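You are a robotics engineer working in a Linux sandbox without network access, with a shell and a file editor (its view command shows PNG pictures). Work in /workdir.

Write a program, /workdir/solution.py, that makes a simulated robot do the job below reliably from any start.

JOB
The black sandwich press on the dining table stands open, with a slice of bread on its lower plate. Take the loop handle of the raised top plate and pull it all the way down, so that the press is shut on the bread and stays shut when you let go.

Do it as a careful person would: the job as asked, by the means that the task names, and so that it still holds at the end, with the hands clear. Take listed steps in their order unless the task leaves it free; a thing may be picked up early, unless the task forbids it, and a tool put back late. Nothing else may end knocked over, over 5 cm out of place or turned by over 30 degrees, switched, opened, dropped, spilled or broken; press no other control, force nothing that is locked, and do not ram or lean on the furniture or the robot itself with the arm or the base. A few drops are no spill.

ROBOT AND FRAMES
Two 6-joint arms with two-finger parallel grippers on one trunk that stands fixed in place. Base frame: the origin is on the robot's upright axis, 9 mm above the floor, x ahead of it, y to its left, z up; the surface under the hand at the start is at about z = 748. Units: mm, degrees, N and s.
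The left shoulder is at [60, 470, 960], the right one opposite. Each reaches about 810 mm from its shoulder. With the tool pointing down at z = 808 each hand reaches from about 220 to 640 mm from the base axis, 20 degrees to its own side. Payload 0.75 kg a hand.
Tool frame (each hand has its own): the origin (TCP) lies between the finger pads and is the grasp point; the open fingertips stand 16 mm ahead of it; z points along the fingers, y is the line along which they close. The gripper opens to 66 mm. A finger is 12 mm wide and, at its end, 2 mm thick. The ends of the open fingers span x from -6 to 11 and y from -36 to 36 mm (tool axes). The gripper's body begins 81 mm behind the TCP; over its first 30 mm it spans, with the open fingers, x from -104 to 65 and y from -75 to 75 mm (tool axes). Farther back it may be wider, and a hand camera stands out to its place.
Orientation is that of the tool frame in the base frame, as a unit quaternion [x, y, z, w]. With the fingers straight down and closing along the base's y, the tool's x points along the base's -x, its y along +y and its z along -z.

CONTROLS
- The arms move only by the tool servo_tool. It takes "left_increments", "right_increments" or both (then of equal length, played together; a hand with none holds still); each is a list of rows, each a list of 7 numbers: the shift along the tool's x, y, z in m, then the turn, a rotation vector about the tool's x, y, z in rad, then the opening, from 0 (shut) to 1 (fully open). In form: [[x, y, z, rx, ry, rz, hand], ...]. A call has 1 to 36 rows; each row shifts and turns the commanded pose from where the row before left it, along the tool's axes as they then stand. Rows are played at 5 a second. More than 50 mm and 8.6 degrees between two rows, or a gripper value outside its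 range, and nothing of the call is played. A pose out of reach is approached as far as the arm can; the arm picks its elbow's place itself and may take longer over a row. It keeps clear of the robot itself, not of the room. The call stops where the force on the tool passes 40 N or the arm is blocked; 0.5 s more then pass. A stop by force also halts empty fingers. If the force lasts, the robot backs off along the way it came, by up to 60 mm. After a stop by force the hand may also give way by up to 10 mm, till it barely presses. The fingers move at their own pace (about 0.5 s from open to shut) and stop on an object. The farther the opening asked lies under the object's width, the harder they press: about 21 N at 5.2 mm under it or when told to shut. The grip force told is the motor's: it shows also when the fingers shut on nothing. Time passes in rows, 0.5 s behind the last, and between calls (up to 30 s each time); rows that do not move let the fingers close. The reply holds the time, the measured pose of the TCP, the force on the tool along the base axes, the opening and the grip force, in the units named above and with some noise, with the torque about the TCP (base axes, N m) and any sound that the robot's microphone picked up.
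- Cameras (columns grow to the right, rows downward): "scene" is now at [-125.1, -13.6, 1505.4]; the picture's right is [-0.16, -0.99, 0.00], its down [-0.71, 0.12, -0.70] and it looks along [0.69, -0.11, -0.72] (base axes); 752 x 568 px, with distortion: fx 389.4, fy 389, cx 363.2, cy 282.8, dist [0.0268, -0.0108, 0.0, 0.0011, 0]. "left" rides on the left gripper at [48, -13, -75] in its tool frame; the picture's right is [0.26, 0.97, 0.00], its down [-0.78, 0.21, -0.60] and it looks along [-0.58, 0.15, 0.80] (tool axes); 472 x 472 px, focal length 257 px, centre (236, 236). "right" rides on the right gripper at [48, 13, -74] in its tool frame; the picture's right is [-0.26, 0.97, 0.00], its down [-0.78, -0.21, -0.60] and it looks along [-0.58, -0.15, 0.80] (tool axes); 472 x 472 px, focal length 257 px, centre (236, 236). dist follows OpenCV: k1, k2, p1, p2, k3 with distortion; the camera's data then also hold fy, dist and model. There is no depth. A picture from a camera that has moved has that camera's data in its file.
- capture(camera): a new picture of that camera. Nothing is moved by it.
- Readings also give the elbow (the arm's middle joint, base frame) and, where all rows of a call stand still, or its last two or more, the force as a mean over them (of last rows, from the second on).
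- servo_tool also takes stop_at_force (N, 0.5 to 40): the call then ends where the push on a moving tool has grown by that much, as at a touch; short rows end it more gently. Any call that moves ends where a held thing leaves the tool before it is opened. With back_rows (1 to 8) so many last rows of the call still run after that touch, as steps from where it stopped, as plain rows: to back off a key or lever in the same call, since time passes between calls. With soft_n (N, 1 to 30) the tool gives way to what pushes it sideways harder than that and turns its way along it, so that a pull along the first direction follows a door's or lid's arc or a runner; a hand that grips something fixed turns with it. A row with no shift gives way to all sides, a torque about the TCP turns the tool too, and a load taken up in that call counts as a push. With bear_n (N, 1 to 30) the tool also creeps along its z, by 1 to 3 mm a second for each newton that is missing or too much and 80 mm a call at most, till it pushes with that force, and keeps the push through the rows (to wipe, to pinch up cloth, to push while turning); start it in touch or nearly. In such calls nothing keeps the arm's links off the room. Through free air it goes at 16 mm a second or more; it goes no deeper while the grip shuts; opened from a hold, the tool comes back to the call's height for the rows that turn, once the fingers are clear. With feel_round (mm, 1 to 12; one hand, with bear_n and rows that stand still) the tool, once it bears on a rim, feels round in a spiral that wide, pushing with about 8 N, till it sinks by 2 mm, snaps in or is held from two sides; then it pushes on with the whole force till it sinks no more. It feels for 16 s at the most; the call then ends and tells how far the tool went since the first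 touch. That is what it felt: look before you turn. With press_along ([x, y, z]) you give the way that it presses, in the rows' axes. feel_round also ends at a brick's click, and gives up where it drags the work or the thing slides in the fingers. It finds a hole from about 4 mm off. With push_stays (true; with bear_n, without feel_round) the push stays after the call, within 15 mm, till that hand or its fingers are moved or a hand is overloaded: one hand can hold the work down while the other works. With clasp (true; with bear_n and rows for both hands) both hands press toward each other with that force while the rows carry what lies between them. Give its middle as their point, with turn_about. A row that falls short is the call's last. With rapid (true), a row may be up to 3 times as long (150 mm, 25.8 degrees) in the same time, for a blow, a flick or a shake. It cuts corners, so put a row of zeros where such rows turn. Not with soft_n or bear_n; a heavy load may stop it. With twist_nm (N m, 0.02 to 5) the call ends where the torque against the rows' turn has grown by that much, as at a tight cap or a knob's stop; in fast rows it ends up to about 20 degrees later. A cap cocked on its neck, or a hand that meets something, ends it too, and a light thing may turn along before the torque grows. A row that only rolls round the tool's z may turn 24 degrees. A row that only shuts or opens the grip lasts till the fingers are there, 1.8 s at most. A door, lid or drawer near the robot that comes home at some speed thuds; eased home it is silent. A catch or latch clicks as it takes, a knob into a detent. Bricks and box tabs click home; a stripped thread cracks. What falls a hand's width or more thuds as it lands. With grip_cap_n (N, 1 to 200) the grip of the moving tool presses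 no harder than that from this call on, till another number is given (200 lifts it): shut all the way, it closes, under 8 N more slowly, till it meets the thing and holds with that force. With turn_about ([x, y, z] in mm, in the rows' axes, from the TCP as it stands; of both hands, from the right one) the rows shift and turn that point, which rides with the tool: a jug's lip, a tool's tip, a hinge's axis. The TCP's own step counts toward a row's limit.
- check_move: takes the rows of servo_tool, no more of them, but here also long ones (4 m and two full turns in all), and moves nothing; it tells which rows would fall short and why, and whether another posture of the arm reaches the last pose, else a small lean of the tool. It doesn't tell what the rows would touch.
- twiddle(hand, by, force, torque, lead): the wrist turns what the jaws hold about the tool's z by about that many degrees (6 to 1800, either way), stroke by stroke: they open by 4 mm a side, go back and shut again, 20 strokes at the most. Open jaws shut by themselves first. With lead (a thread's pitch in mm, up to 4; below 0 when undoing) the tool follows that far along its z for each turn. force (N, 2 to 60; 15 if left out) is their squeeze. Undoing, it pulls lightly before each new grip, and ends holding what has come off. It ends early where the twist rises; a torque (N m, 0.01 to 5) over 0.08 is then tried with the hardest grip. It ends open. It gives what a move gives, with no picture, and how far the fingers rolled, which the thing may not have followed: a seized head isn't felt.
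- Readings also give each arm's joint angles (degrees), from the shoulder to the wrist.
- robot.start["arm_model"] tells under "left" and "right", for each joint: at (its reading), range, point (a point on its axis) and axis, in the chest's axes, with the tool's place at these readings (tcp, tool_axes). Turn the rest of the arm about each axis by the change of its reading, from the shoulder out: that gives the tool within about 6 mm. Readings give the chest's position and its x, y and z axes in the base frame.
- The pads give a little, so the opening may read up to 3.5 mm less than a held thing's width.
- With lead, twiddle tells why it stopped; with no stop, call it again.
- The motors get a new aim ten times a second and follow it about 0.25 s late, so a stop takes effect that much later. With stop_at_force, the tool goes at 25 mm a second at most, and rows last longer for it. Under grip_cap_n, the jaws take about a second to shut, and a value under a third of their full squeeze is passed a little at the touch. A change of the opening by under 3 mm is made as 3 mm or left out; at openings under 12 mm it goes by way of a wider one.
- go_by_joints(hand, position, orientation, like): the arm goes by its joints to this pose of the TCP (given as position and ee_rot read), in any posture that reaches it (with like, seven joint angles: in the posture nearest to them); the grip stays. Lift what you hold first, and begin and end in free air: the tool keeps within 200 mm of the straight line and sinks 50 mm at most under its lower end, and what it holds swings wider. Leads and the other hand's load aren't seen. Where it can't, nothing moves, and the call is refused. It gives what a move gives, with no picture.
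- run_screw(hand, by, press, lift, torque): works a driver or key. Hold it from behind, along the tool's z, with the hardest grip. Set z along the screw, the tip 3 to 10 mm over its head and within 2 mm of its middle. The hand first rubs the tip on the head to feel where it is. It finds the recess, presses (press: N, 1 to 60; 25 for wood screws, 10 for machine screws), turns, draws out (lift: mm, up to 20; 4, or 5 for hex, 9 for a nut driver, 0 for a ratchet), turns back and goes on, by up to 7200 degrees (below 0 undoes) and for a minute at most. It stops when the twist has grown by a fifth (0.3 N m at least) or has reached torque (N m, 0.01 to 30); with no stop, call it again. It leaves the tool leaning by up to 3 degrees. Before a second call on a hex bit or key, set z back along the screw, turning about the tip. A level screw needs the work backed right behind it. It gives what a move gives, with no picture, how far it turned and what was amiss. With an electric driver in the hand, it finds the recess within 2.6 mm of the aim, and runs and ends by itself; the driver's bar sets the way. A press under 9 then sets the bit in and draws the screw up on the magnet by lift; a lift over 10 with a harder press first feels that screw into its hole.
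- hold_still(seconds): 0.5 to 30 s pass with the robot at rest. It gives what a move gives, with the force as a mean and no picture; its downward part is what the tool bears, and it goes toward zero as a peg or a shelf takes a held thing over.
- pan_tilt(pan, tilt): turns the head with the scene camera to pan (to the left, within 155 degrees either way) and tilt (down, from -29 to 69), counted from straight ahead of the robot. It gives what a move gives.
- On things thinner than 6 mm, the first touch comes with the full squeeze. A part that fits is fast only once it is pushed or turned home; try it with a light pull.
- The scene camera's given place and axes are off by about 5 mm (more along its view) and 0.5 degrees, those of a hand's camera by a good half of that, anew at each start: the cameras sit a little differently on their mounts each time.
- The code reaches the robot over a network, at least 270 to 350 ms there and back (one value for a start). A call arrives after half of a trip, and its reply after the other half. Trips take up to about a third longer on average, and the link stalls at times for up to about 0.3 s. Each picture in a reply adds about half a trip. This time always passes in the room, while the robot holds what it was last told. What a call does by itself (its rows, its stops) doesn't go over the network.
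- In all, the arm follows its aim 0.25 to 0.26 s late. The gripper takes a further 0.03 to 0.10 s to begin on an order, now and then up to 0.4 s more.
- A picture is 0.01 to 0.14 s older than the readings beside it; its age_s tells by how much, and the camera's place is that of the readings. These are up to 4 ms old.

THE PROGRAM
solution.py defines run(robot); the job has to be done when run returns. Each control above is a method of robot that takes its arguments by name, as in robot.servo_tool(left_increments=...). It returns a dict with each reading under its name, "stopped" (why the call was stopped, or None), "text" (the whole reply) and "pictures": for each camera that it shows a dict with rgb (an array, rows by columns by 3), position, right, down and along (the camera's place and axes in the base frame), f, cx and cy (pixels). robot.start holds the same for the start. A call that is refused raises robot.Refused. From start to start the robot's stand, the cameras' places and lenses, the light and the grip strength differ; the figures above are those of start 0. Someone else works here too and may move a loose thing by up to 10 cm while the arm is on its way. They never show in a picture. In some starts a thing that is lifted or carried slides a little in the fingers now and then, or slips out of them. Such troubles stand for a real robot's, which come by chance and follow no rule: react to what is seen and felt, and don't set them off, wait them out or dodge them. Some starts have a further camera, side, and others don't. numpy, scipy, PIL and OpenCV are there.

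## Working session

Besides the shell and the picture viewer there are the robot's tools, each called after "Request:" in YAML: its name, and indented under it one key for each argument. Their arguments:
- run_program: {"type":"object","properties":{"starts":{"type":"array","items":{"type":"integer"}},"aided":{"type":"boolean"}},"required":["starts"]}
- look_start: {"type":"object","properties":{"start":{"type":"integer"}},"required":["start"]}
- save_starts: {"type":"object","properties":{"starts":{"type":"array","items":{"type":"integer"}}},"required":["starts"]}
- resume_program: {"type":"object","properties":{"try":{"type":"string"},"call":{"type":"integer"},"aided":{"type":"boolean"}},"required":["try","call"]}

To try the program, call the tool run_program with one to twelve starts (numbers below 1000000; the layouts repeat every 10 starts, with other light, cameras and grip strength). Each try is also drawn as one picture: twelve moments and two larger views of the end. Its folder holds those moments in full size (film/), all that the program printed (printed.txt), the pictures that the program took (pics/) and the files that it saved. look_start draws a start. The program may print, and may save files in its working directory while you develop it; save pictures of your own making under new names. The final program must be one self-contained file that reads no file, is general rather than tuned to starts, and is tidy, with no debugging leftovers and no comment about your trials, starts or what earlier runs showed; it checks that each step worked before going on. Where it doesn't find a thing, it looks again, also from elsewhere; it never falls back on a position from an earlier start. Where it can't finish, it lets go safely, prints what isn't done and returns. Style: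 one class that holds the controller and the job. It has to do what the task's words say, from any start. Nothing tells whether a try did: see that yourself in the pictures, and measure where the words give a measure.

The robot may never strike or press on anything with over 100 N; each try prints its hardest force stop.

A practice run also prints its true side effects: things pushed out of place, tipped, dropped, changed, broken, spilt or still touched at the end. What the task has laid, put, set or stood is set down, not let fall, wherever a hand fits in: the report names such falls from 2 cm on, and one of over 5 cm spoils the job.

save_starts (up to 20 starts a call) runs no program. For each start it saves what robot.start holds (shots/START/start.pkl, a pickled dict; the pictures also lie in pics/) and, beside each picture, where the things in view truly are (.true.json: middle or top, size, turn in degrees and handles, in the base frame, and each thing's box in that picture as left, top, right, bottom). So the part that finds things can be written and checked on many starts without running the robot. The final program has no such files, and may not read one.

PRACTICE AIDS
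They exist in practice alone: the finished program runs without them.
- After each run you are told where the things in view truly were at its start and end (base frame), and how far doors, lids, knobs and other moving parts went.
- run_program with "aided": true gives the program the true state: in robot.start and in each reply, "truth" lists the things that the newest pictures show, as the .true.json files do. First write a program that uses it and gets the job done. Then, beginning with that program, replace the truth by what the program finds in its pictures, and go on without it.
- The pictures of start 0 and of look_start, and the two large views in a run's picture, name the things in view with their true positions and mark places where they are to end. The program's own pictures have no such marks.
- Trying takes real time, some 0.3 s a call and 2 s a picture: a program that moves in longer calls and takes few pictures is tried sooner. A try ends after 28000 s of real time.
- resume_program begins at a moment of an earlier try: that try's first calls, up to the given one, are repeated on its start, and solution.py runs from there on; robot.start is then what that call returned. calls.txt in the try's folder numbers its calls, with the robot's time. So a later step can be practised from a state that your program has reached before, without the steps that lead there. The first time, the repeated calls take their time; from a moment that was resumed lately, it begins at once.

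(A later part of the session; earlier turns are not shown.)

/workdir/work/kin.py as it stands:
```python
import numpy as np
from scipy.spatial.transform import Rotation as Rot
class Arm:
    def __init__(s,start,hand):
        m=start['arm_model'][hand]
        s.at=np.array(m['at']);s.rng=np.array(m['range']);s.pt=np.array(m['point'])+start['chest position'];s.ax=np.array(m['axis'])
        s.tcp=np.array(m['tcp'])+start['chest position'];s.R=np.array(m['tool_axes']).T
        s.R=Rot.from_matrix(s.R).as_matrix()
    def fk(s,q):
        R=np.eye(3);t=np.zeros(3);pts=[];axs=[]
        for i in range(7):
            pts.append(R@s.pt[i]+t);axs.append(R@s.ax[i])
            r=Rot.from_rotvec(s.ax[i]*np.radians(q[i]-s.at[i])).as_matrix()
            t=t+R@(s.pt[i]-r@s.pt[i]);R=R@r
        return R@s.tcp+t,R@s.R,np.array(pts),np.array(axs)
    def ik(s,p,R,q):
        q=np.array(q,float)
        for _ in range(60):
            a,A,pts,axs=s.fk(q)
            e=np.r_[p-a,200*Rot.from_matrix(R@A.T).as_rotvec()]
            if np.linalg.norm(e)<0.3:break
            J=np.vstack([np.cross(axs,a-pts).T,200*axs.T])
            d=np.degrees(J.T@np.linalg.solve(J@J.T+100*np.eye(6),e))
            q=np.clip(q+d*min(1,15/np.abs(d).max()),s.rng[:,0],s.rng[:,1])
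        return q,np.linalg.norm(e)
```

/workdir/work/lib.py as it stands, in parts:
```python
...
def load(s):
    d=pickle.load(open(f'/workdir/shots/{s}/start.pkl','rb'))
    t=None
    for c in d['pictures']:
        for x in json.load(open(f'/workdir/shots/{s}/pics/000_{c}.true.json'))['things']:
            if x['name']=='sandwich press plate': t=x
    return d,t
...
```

```bash
cd /workdir; grep -E "^(far|mid|near|in|shut|arc|press|ease|open|out|   cap)" runs/003_start1/printed.txt | cut -c1-260; ls runs/003_start1 runs/003_start1/pics | head -70 | tr '\n' ' '
```

```text
far t 4.5 p [ 465.2 -158.3 1179.2] err [-2.3 -1.2 -1.7] rot [-0.1  0.5 -0.6] F [-3.4, -4.9, -0.1] T [-0.03, 0.19, -0.29] op 66.0 0.1 None [(100.0, [588.0, -125.0, 819.0])] [] [52.6, 0.3, 0.0, 92.0, -64.6, 47.4, -11.9]
   cap right [(100.0, [588.0, -125.0, 819.0], [[653.0, -131.0, 1113.0]])] ['stopped', 'text', 'taken', 'truth', 'pictures']
mid t 6.7 p [ 540.1 -147.5 1149.1] err [-2.  -1.1 -5. ] rot [-0.9  0.4 -0. ] F [-13.8, -11.7, -5.9] T [-0.2, -0.01, -0.29] op 66.0 0.0 None [(100.0, [588.0, -125.0, 819.0])] [] [45.2, 11.6, 0.0, 83.0, -63.6, 39.5, -14.6]
   cap right [(100.0, [588.0, -125.0, 819.0], [[653.0, -131.0, 1113.0]])] 
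near t 8.6 p [ 593.8 -138.8 1128. ] err [-4.2 -0.5 -6.1] rot [-0.8  0.5  0.1] F [-15.6, -13.1, -6.0] T [-0.18, 0.03, -0.31] op 66.0 0.0 None [(100.0, [588.0, -125.0, 819.0])] [] [41.2, 21.2, 0.0, 72.8, -60.6, 36.3, -18.6]
   cap right [(100.0, [588.0, -125.0, 819.0], [[653.0, -131.0, 1113.0]])] 
   cap scene [(100.0, [588.0, -125.0, 819.0], [[653.0, -131.0, 1113.0]])] 
nearer t 10.8 p [ 627.3 -134.1 1116.5] err [-3.4 -0.5 -5.8] rot [-0.8  0.5 -0.1] F [-17.5, -14.0, -4.9] T [-0.22, 0.07, -0.31] op 50.1 0.1 None [(100.0, [588.0, -125.0, 819.0])] [] [39.1, 27.7, 0.0, 64.7, -57.6, 35.4, -22.6]
   cap right [(100.0, [588.0, -125.0, 819.0], [[653.0, -131.0, 1113.0]])] 
in t 12.9 p [ 662.4 -127.3 1104.6] err [-0.9  1.6 -6. ] rot [-0.7  0.4  0.2] F [-21.5, -16.7, -5.9] T [0.05, -0.25, 0.27] op 50.1 0.1 None [(100.0, [588.0, -125.0, 819.0])] [] [37.2, 35.7, 0.0, 53.5, -52.2, 35.3, -29.2]
   cap right [(100.0, [588.0, -125.0, 819.0], [[653.0, -131.0, 1113.0]])] 
shut t 15.2 p [ 663.4 -126.7 1106.2] err [ 0.1  2.2 -4.4] rot [ 0.3  0.5 -0. ] F [-3.5, -2.7, 1.7] T [0.23, 0.05, -0.19] op 19.2 31.7 None [(99.9, [588.0, -125.0, 819.0])] [] [37.1, 35.8, 0.0, 53.1, -51.8, 35.3, -28.7]
   cap right [(100.0, [588.0, -125.0, 819.0], [[653.0, -131.0, 1114.0]])] 
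   cap scene [(100.0, [588.0, -125.0, 819.0], [[653.0, -131.0, 1114.0]])] 
arc80 t 19.0 p [ 562.1 -116.  1107.4] err [ 4.   4.5 -6.6] rot [ 0.3  0.  -0.1] F [13.7, 14.0, 7.4] T [0.39, -0.47, 0.22] op 18.3 31.8 None [(80.0, [588.0, -125.0, 819.0])] [] [44.7, 21.3, 0.0, 71.2, -48.0, 43.0, -24.7]
   cap right [(79.9, [588.0, -125.0, 819.0], [[549.0, -122.0, 1118.0]])] 
   cap scene [(79.9, [588.0, -125.0, 819.0], [[549.0, -122.0, 1118.0]])] 
arc60 t 23.0 p [ 458.9 -105.8 1068.7] err [  1.7   6.7 -12.6] rot [-0.2  0.6 -0.2] F [8.5, 13.0, -0.6] T [0.64, -0.55, 0.18] op 17.1 32.3 None [(58.7, [588.0, -125.0, 819.0])] [] [53.6, 12.0, 0.0, 86.6, -43.9, 49.3, -17.4]
   cap right [(58.5, [588.0, -125.0, 819.0], [[443.0, -113.0, 1083.0]])] 
   cap scene [(58.5, [588.0, -125.0, 819.0], [[443.0, -113.0, 1083.0]])] 
arc40 t 26.9 p [ 375.3 -101.9  998.6] err [  2.5   3.8 -17.8] rot [-1.4  1.1 -0.7] F [13.3, 23.0, -5.1] T [0.0, -0.46, -0.35] op 16.2 31.4 None [(38.6, [586.0, -124.0, 819.0])] [] [61.1, 9.2, 0.0, 99.4, -39.7, 50.3, -8.1]
   cap right [(38.5, [586.0, -124.0, 819.0], [[360.0, -109.0, 1018.0]])] 
   cap scene [(38.5, [586.0, -124.0, 819.0], [[360.0, -109.0, 1018.0]])] 
arc20 t 30.7 p [ 321.6 -105.7  926.7] err [ 6.7 -4.6 -0.3] rot [-1.3 -0.8 -0.1] F [7.6, 4.5, 1.8] T [-0.53, -0.35, -0.12] op 15.9 32.1 None [(22.0, [582.0, -123.0, 819.0])] [] [64.6, 10.0, 0.0, 110.0, -36.1, 43.2, -1.3]
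   cap right [(22.0, [582.0, -123.0, 819.0], [[308.0, -113.0, 945.0]])] 
   cap scene [(22.0, [582.0, -123.0, 819.0], [[308.0, -113.0, 945.0]])] 
arc0 t 34.6 p [ 297.7 -103.9  823.8] err [ 7.2 -4.8 -0. ] rot [-0.8 -0.8 -0.3] F [3.6, 3.4, 2.7] T [-0.41, -0.32, -0.15] op 15.0 31.7 None [(2.3, [582.0, -123.0, 819.0])] [] [63.7, 20.5, 0.0, 114.8, -30.8, 29.6, 1.2]
   cap right [(2.3, [582.0, -123.0, 819.0], [[282.0, -112.0, 845.0]])] 
   cap scene [(2.3, [582.0, -123.0, 819.0], [[282.0, -112.0, 845.0]])] 
press t 37.3 p [ 297.5 -103.7  816.1] err [ 7.3 -4.6  2.8] rot [-0.6 -0.9 -0.4] F [3.1, -3.0, 9.9] T [-0.2, -0.09, -0.04] op 14.7 32.4 None [(0.9, [582.0, -123.0, 819.0])] [] [63.7, 21.5, 0.0, 115.2, -32.5, 28.3, 3.1]
   cap right [(0.8, [582.0, -123.0, 819.0], [[281.0, -112.0, 838.0]])] 
   cap scene [(0.8, [582.0, -123.0, 819.0], [[281.0, -112.0, 838.0]])] 
ease t 39.3 p [ 297.  -103.8  816.2] err [ 6.5 -4.7 -7.6] rot [-0.8 -0.5 -0.5] F [5.3, 0.0, -4.8] T [0.21, -0.1, 0.08] op 14.7 31.9 None [(0.9, [582.0, -123.0, 819.0])] [] [63.7, 21.6, 0.0, 115.0, -31.5, 28.7, 2.3]
open t 40.6 p [ 291.5 -104.2  814.8] err [ 1.  -5.1 -9. ] rot [-1.6  0.  -0.1] F [-1.0, -3.6, -3.7] T [0.31, -0.06, 0.15] op 45.9 0.0 None [(1.1, [582.0, -123.0, 819.0])] [] [64.3, 21.6, 0.0, 115.0, -30.3, 29.5, 1.3]
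   cap right [(1.1, [582.0, -123.0, 819.0], [[282.0, -112.0, 839.0]])] 
out t 42.5 p [ 269.2 -113.1  875.4] err [  3.2  -1.3 -12.7] rot [-1.7 -0.  -0.1] F [6.1, 12.2, -5.1] T [0.25, -0.1, 0.15] op 45.9 0.2 None [(1.1, [582.0, -123.0, 819.0])] [] [66.9, 11.2, 0.0, 116.3, -25.0, 38.4, -3.0]
   cap right [(1.1, [582.0, -123.0, 819.0], [[282.0, -112.0, 839.0]])] 
out t 44.9 p [ 232.6 -132.9  964.7] err [  1.6  -3.1 -15.4] rot [-2.3  0.1 -0.4] F [-0.5, -1.3, -9.8] T [0.26, -0.1, 0.12] op 65.7 0.0 None [(1.1, [582.0, -123.0, 819.0])] [] [71.6, -2.3, 0.0, 114.3, -20.5, 55.0, -6.1]
   cap right [(1.1, [582.0, -123.0, 819.0], [[282.0, -112.0, 839.0]])] 
   cap scene [(1.1, [582.0, -123.0, 819.0], [[282.0, -112.0, 839.0]])] 
runs/003_start1: calls.txt film film.png log.pkl pics printed.txt solution.py  runs/003_start1/pics: 000_left.json 000_left.png 000_right.json 000_right.png 000_scene.json 000_scene.png 000_side.json 000_side.png 002_right.json 002_right.png 005_right.json 005_right.png 007_right.json 007_right.png 008_scene.json 008_scene.png 010_right.json 010_right.png 012_right.json 012_right.png 015_right.json 015_right.png 016_scene.json 016_scene.png 018_right.json 018_right.png 019_scene.json 019_scene.png 021_right.json 021_right.png 022_scene.json 022_scene.png 024_right.json 024_right.png 025_scene.json 025_scene.png 027_right.json 027_right.png 028_scene.json 028_scene.png 030_right.json 030_right.png 031_scene.json 031_scene.png 033_right.json 033_right.png 034_scene.json 034_scene.png 037_right.json 037_right.png 039_right.json 039_right.png 042_right.json 042_right.png 043_scene.json 043_scene.png 
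```

View /workdir/runs/003_start1/film.png

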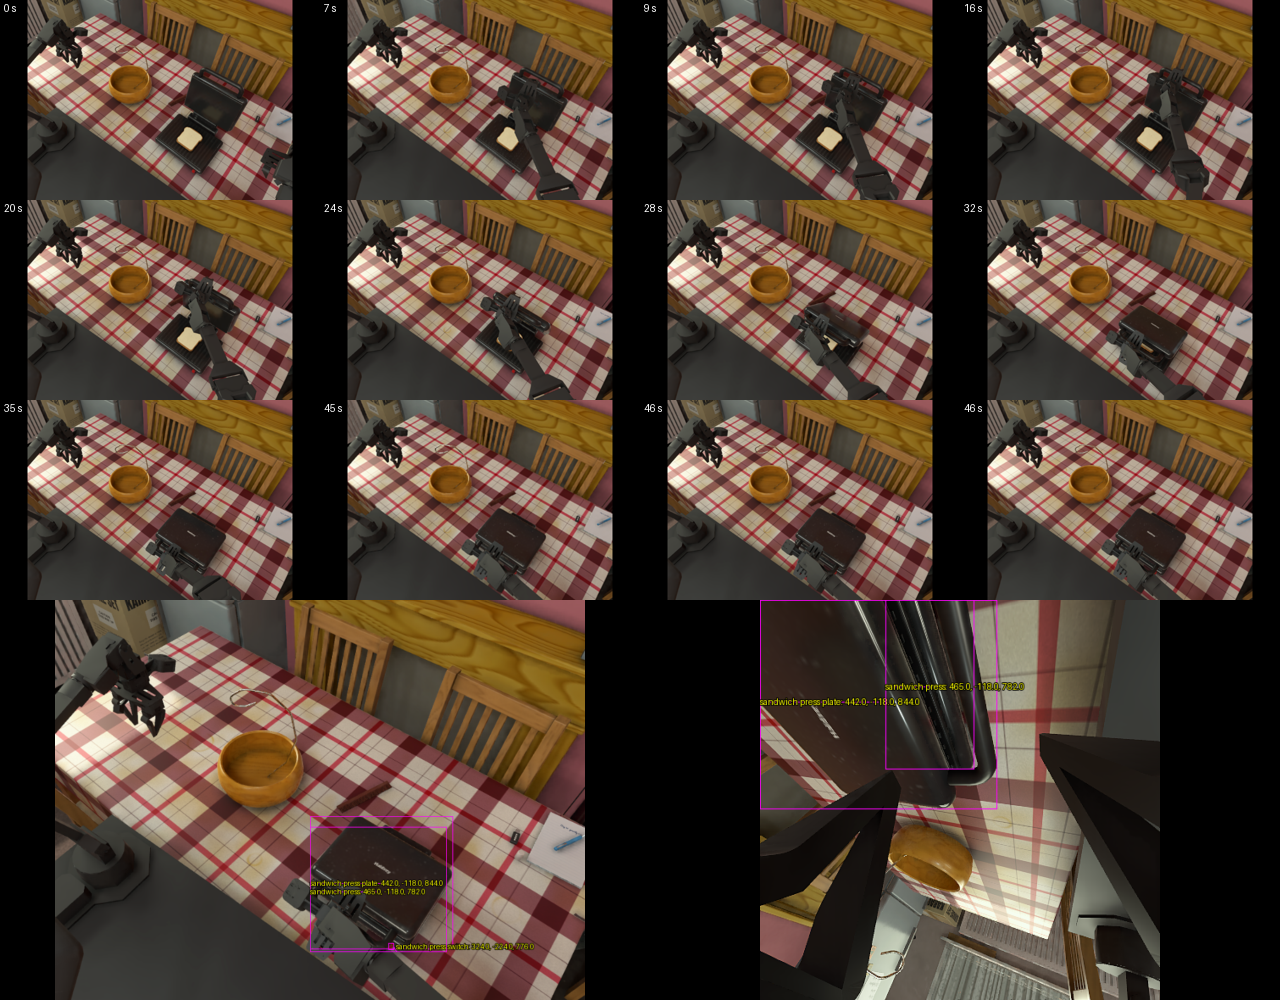

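```bash
cd /workdir; cat > work/mont.py <<'E'
import sys,glob,cv2,numpy as np,os
out=sys.argv[1];n=int(sys.argv[2]);w=int(sys.argv[3]);fs=sys.argv[4:]
ims=[]
for f in fs:
    im=cv2.imread(f);im=(255*(im/255.)**0.7).astype(np.uint8)
    im=cv2.resize(im,(w,int(w*im.shape[0]/im.shape[1])),interpolation=cv2.INTER_AREA);cv2.putText(im,f.replace('runs/','').replace('pics/','')[-28:],(3,14),0,0.45,(0,255,0),1);ims.append(im)
h=max(i.shape[0] for i in ims);ims=[np.pad(i,((0,h-i.shape[0]),(0,0),(0,0))) for i in ims]
while len(ims)%n: ims.append(ims[0]*0)
cv2.imwrite(out,np.vstack([np.hstack(ims[k:k+n]) for k in range(0,len(ims),n)]))
E
python3 work/mont.py work/z.png 4 400 $(ls runs/003_start1/pics/*_right.png | tail -n +2)
```

```text
(no output)
```

View /workdir/work/z.png

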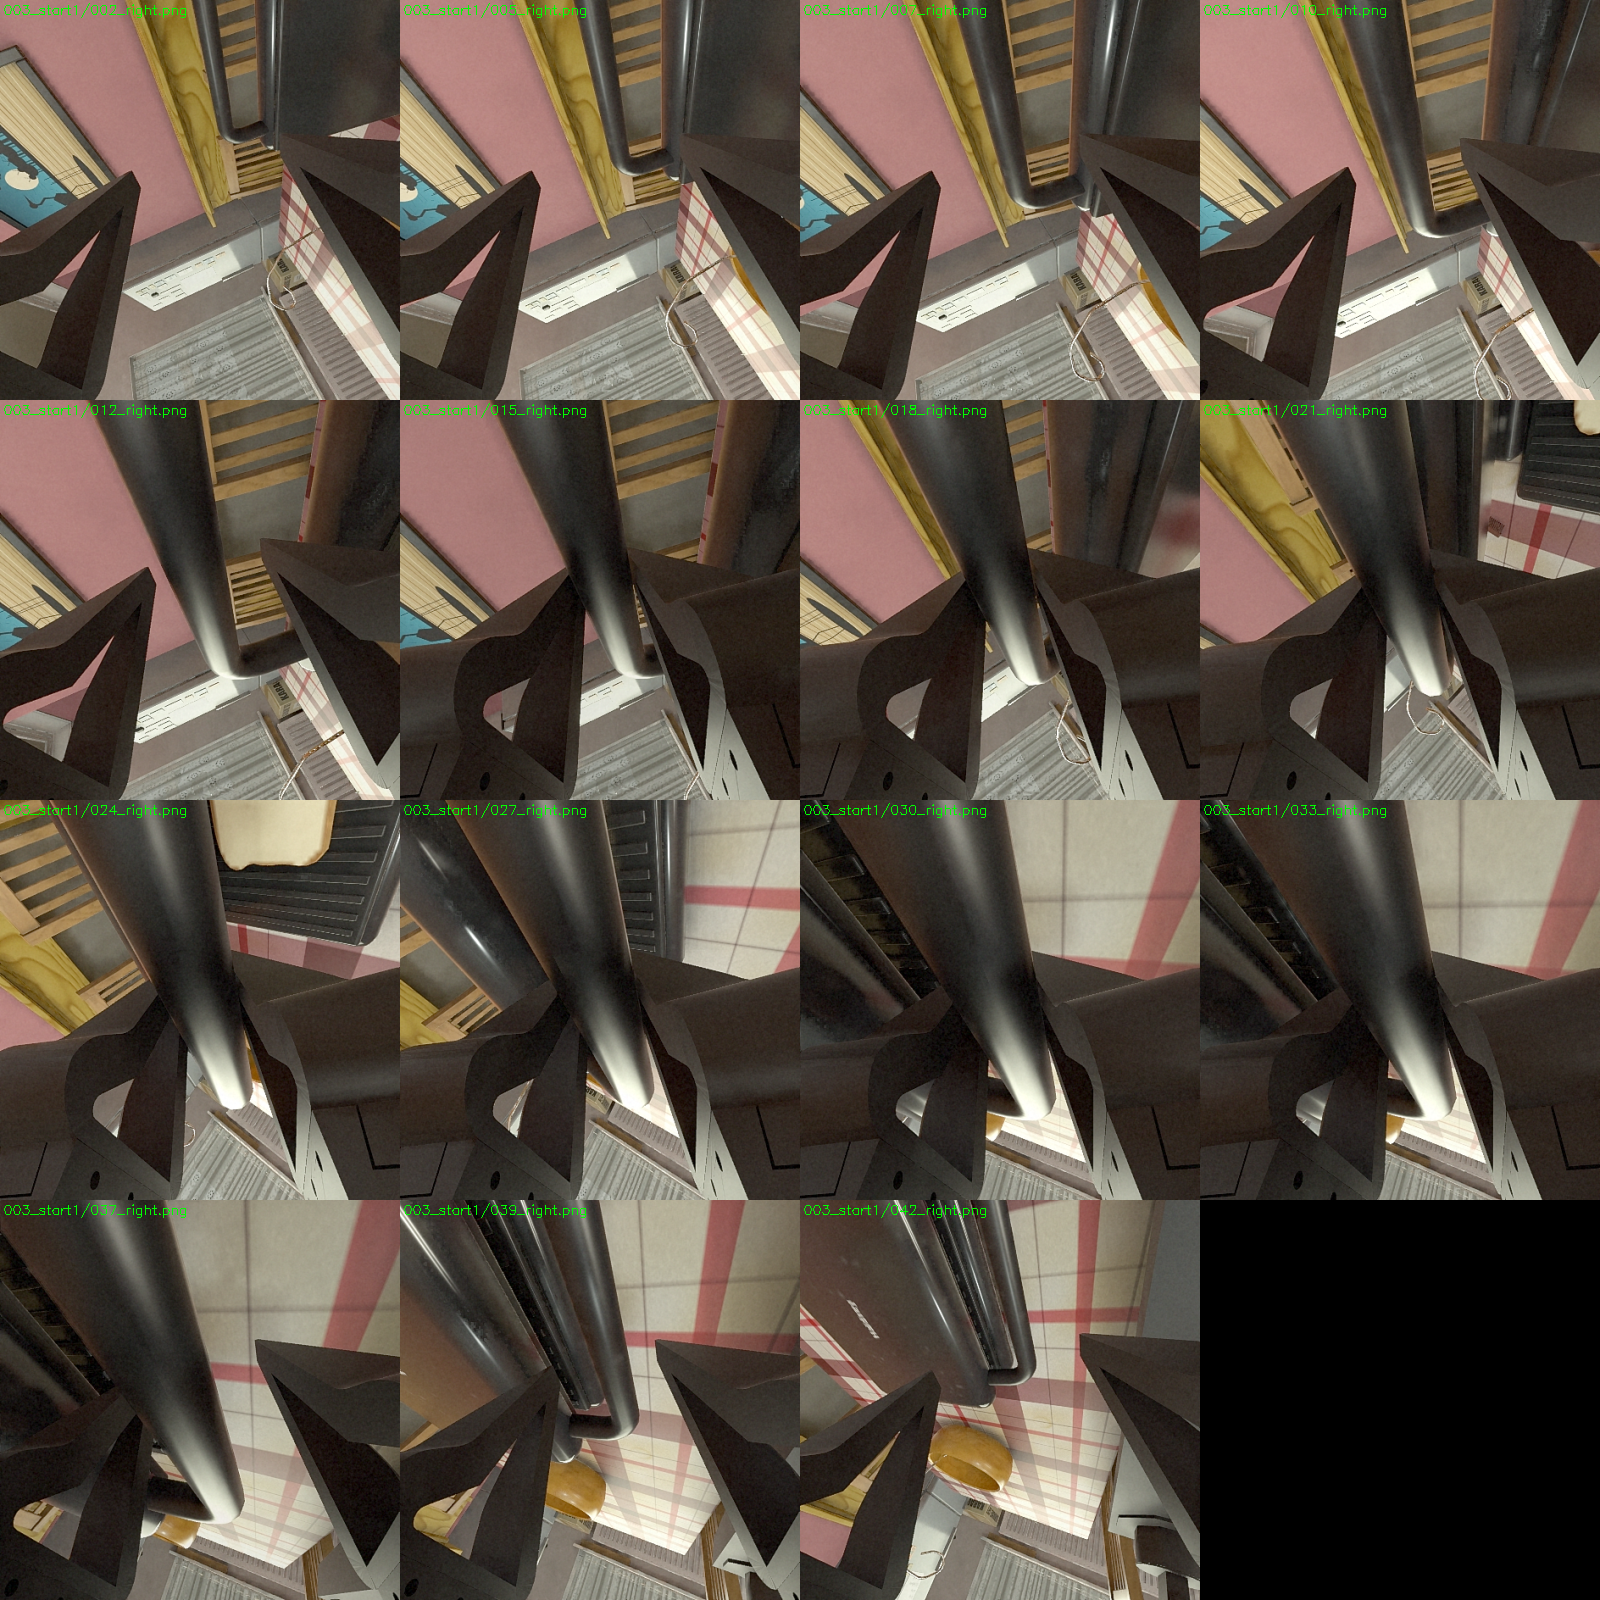

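```bash
cd /workdir; python3 - <<'E'
import pickle
log=pickle.load(open('runs/003_start1/log.pkl','rb'))
keys=set()
for t,r in log:
    keys|=set(r)
    for l in r['text'].split('\n'):
        if not l.startswith(('left','right','chest','clock')): print(t,'|',l[:300])
print(keys); print(log[1][1]['taken']); print({k:v for k,v in log[1][1]['pictures']['right'].items() if k!='rgb'})
E
cat runs/003_start1/calls.txt | head -12 | cut -c1-200
python3 - <<'E'
import cv2,numpy as np
a=[cv2.imread(f'/workdir/shots/{s}/pics/000_{c}.png') for s,c in ((4,'left'),(5,'right'))]
a=[cv2.resize((255*(i/255.)**0.6).astype(np.uint8),None,fx=1.6,fy=1.6) for i in a]
for i in a:
    for v in range(0,472,50):
        cv2.line(i,(int(v*1.6),0),(int(v*1.6),800),(0,255,0),1);cv2.line(i,(0,int(v*1.6)),(800,int(v*1.6)),(0,255,0),1)
cv2.imwrite('/workdir/work/z.png',np.hstack(a))
E
```

```text
cap right | taken
cap right | taken
cap right | taken
cap scene | taken
cap right | taken
cap right | taken
cap right | taken
cap scene | taken
cap right | taken
cap scene | taken
cap right | taken
cap scene | taken
cap right | taken
cap scene | taken
cap right | taken
cap scene | taken
cap right | taken
cap scene | taken
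cap right | taken
cap scene | taken
cap right | taken
cap right | taken
cap right | taken
cap scene | taken
{'text', 'left_position', 'left_force', 'left_mean force', 'taken', 'left_opening', 'left_elbow', 'right_gripper_force', "right joints allow a turn about the tool's z of", 'right_ee_rot', 'right_elbow', 'right_torque', 'right_joint angles', 'chest position', 'stopped', 'left_torque', 'pictures', 'right_force', 'clock', 'chest axes', 'right_position', 'right_mean force', 'left_gripper_force', 'left_joint angles', 'right_opening', 'left_ee_rot', 'truth'}

{'position': array([ 396.6, -213.6, 1191.4]), 'right': array([-0.3612,  0.2786, -0.8899]), 'down': array([-0.5776,  0.6824,  0.4481]), 'along': array([ 0.732 ,  0.6759, -0.0856]), 'f': 257.2, 'cx': 236.0, 'cy': 236.0, 'age_s': 0.098}
1 4.5 s servo_tool
2 4.8 s capture
3 6.7 s servo_tool
4 7.0 s capture
5 8.6 s servo_tool
6 8.9 s capture
7 9.4 s capture
8 10.8 s servo_tool
9 11.1 s capture
10 12.9 s servo_tool
11 13.3 s capture
12 15.2 s servo_tool
```

View /workdir/work/z.png

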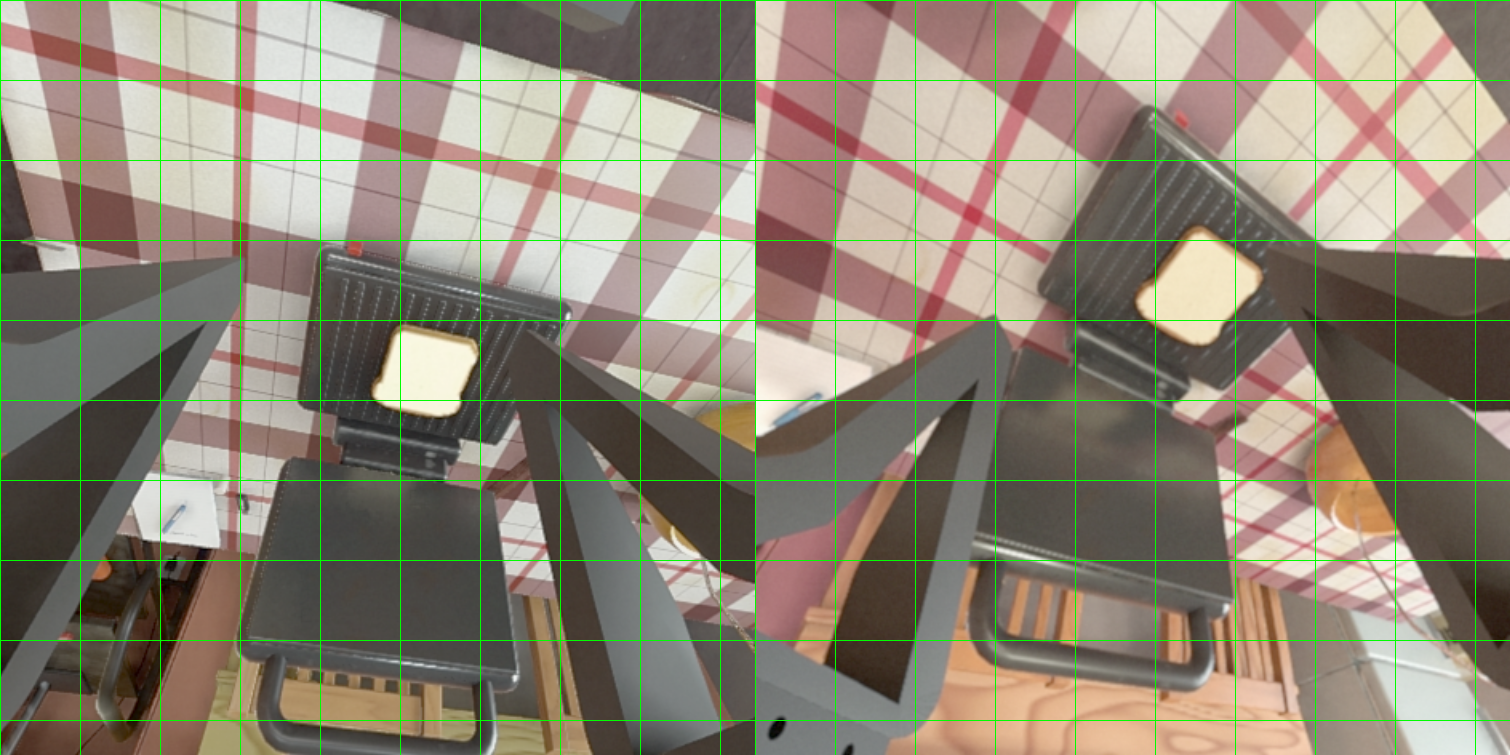

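```bash
cd /workdir; cat > work/exp2.py <<'E'
import pickle
np.set_printoptions(precision=1,suppress=True,linewidth=200)
def run(robot):
    st=robot.start;G={}
    def upd(r):
        for t in r.get('truth') or []:
            if t['name']=='sandwich press plate':
                a=np.array(t['axis']);a/=np.linalg.norm(a)
                G.update(B=np.stack([-np.cross(a,[0,0,1.]),-a,[0,0,1.]],1),o=np.array(t['pivot']),h=np.array(t['handles'][0]),now=t['now'])
    upd(st)
    hand='left' if G['o'][1]>0 else 'right';roll=1 if hand=='left' else -1
    A=Arm(st,hand);sh=A.pt[1];h=G['h']
    sk=np.clip(np.degrees(np.arcsin(((h-sh)@G['B'][:,1])/np.linalg.norm(h-sh))),-12,12)
    def pose(ang,pitch,depth):
        o,B=G['o'],G['B']
        th=np.radians(ang);c,s=np.cos(th),np.sin(th)
        p=o+B@np.array([302*c-14*s,0,302*s+14*c])
        ph=np.radians(pitch);k=np.radians(sk)
        z=B@np.array([-np.cos(ph)*np.cos(k),np.sin(k),-np.sin(ph)*np.cos(k)])
        y=roll*B@np.array([-np.sin(ph),0,np.cos(ph)])
        return p+depth*z,np.stack([np.cross(y,z),y,z],1)
    S={'p':np.array(st[hand+'_position']),'R':Rot.from_quat(st[hand+'_ee_rot']).as_matrix()}
    log=[('start',st)]
    def show(r,tag):
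        p=np.array(r[hand+'_position']);R=Rot.from_quat(r[hand+'_ee_rot']).as_matrix()
        tt=[(x['now'],x['pivot'],x['axis'][0]) for x in r.get('truth') or [] if x['name']=='sandwich press plate']
        print(tag,'t',r['clock'],'p',p,'err',p-S['p'],'F',r[hand+'_force'],'op',r[hand+'_opening'],r[hand+'_gripper_force'],r['stopped'],tt,[l for l in r['text'].split('\n') if not l.startswith(('left','right','chest','clock'))])
        r['cmd']=(S['p'].copy(),S['R'].copy());log.append((tag,r))
    def go(poses,g,tag,step=25,turn=6,**kw):
        rows=[]
        for p,R in poses:
            rv=Rot.from_matrix(S['R'].T@R).as_rotvec();d=p-S['p']
            n=int(max(1,np.ceil(np.linalg.norm(d)/step),np.ceil(np.degrees(np.linalg.norm(rv))/turn)))
            for i in range(n):
                rows.append([*(S['R'].T@d/n/1000),*(rv/n),g]);S['R']=S['R']@Rot.from_rotvec(rv/n).as_matrix()
            S['p']=p
        for i in range(0,len(rows),36):
            r=robot.servo_tool(**{hand+'_increments':[[float(v) for v in w] for w in rows[i:i+36]]},**kw)
        show(r,tag);return r
    def cap(*cs,u=False):
        for c in cs:
            if c not in st['pictures']: continue
            r=robot.capture(camera=c);log.append(('cap '+c,r))
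            if u: upd(r)
    a0=G['now'];p0=22
    go([pose(a0,p0,-200)],1,'far');cap(hand,'scene','side',u=True)
    go([pose(a0,p0,-110)],1,'mid');cap(hand,u=True)
    go([pose(a0,p0,-45)],1,'near');cap(hand,u=True)
    go([pose(a0,p0,8)],.8,'in',step=10);cap(hand)
    r=go([pose(a0,p0,8)],0,'shut')
    pit=lambda a:p0+(65-p0)*(1-a/a0)
    angs=np.linspace(a0,0,5)
    for x,y in zip(angs,angs[1:]):
        r=go([pose(a,pit(a),8) for a in np.linspace(x,y,13)[1:]],0,'arc%d'%y);cap(hand)
    r=go([pose(-2,65,8)],0,'press',step=3)
    go([pose(0,65,8)],0,'ease')
    go([pose(0,65,8)],.7,'open')
    go([pose(0,65,-60)],.7,'out');cap(hand)
    go([pose(0,65,-180)],1,'out');cap(hand,'scene','side')
    pickle.dump(log,open('log.pkl','wb'))
E
cat work/kin.py work/exp2.py > solution.py
```

```text
(no output)
```

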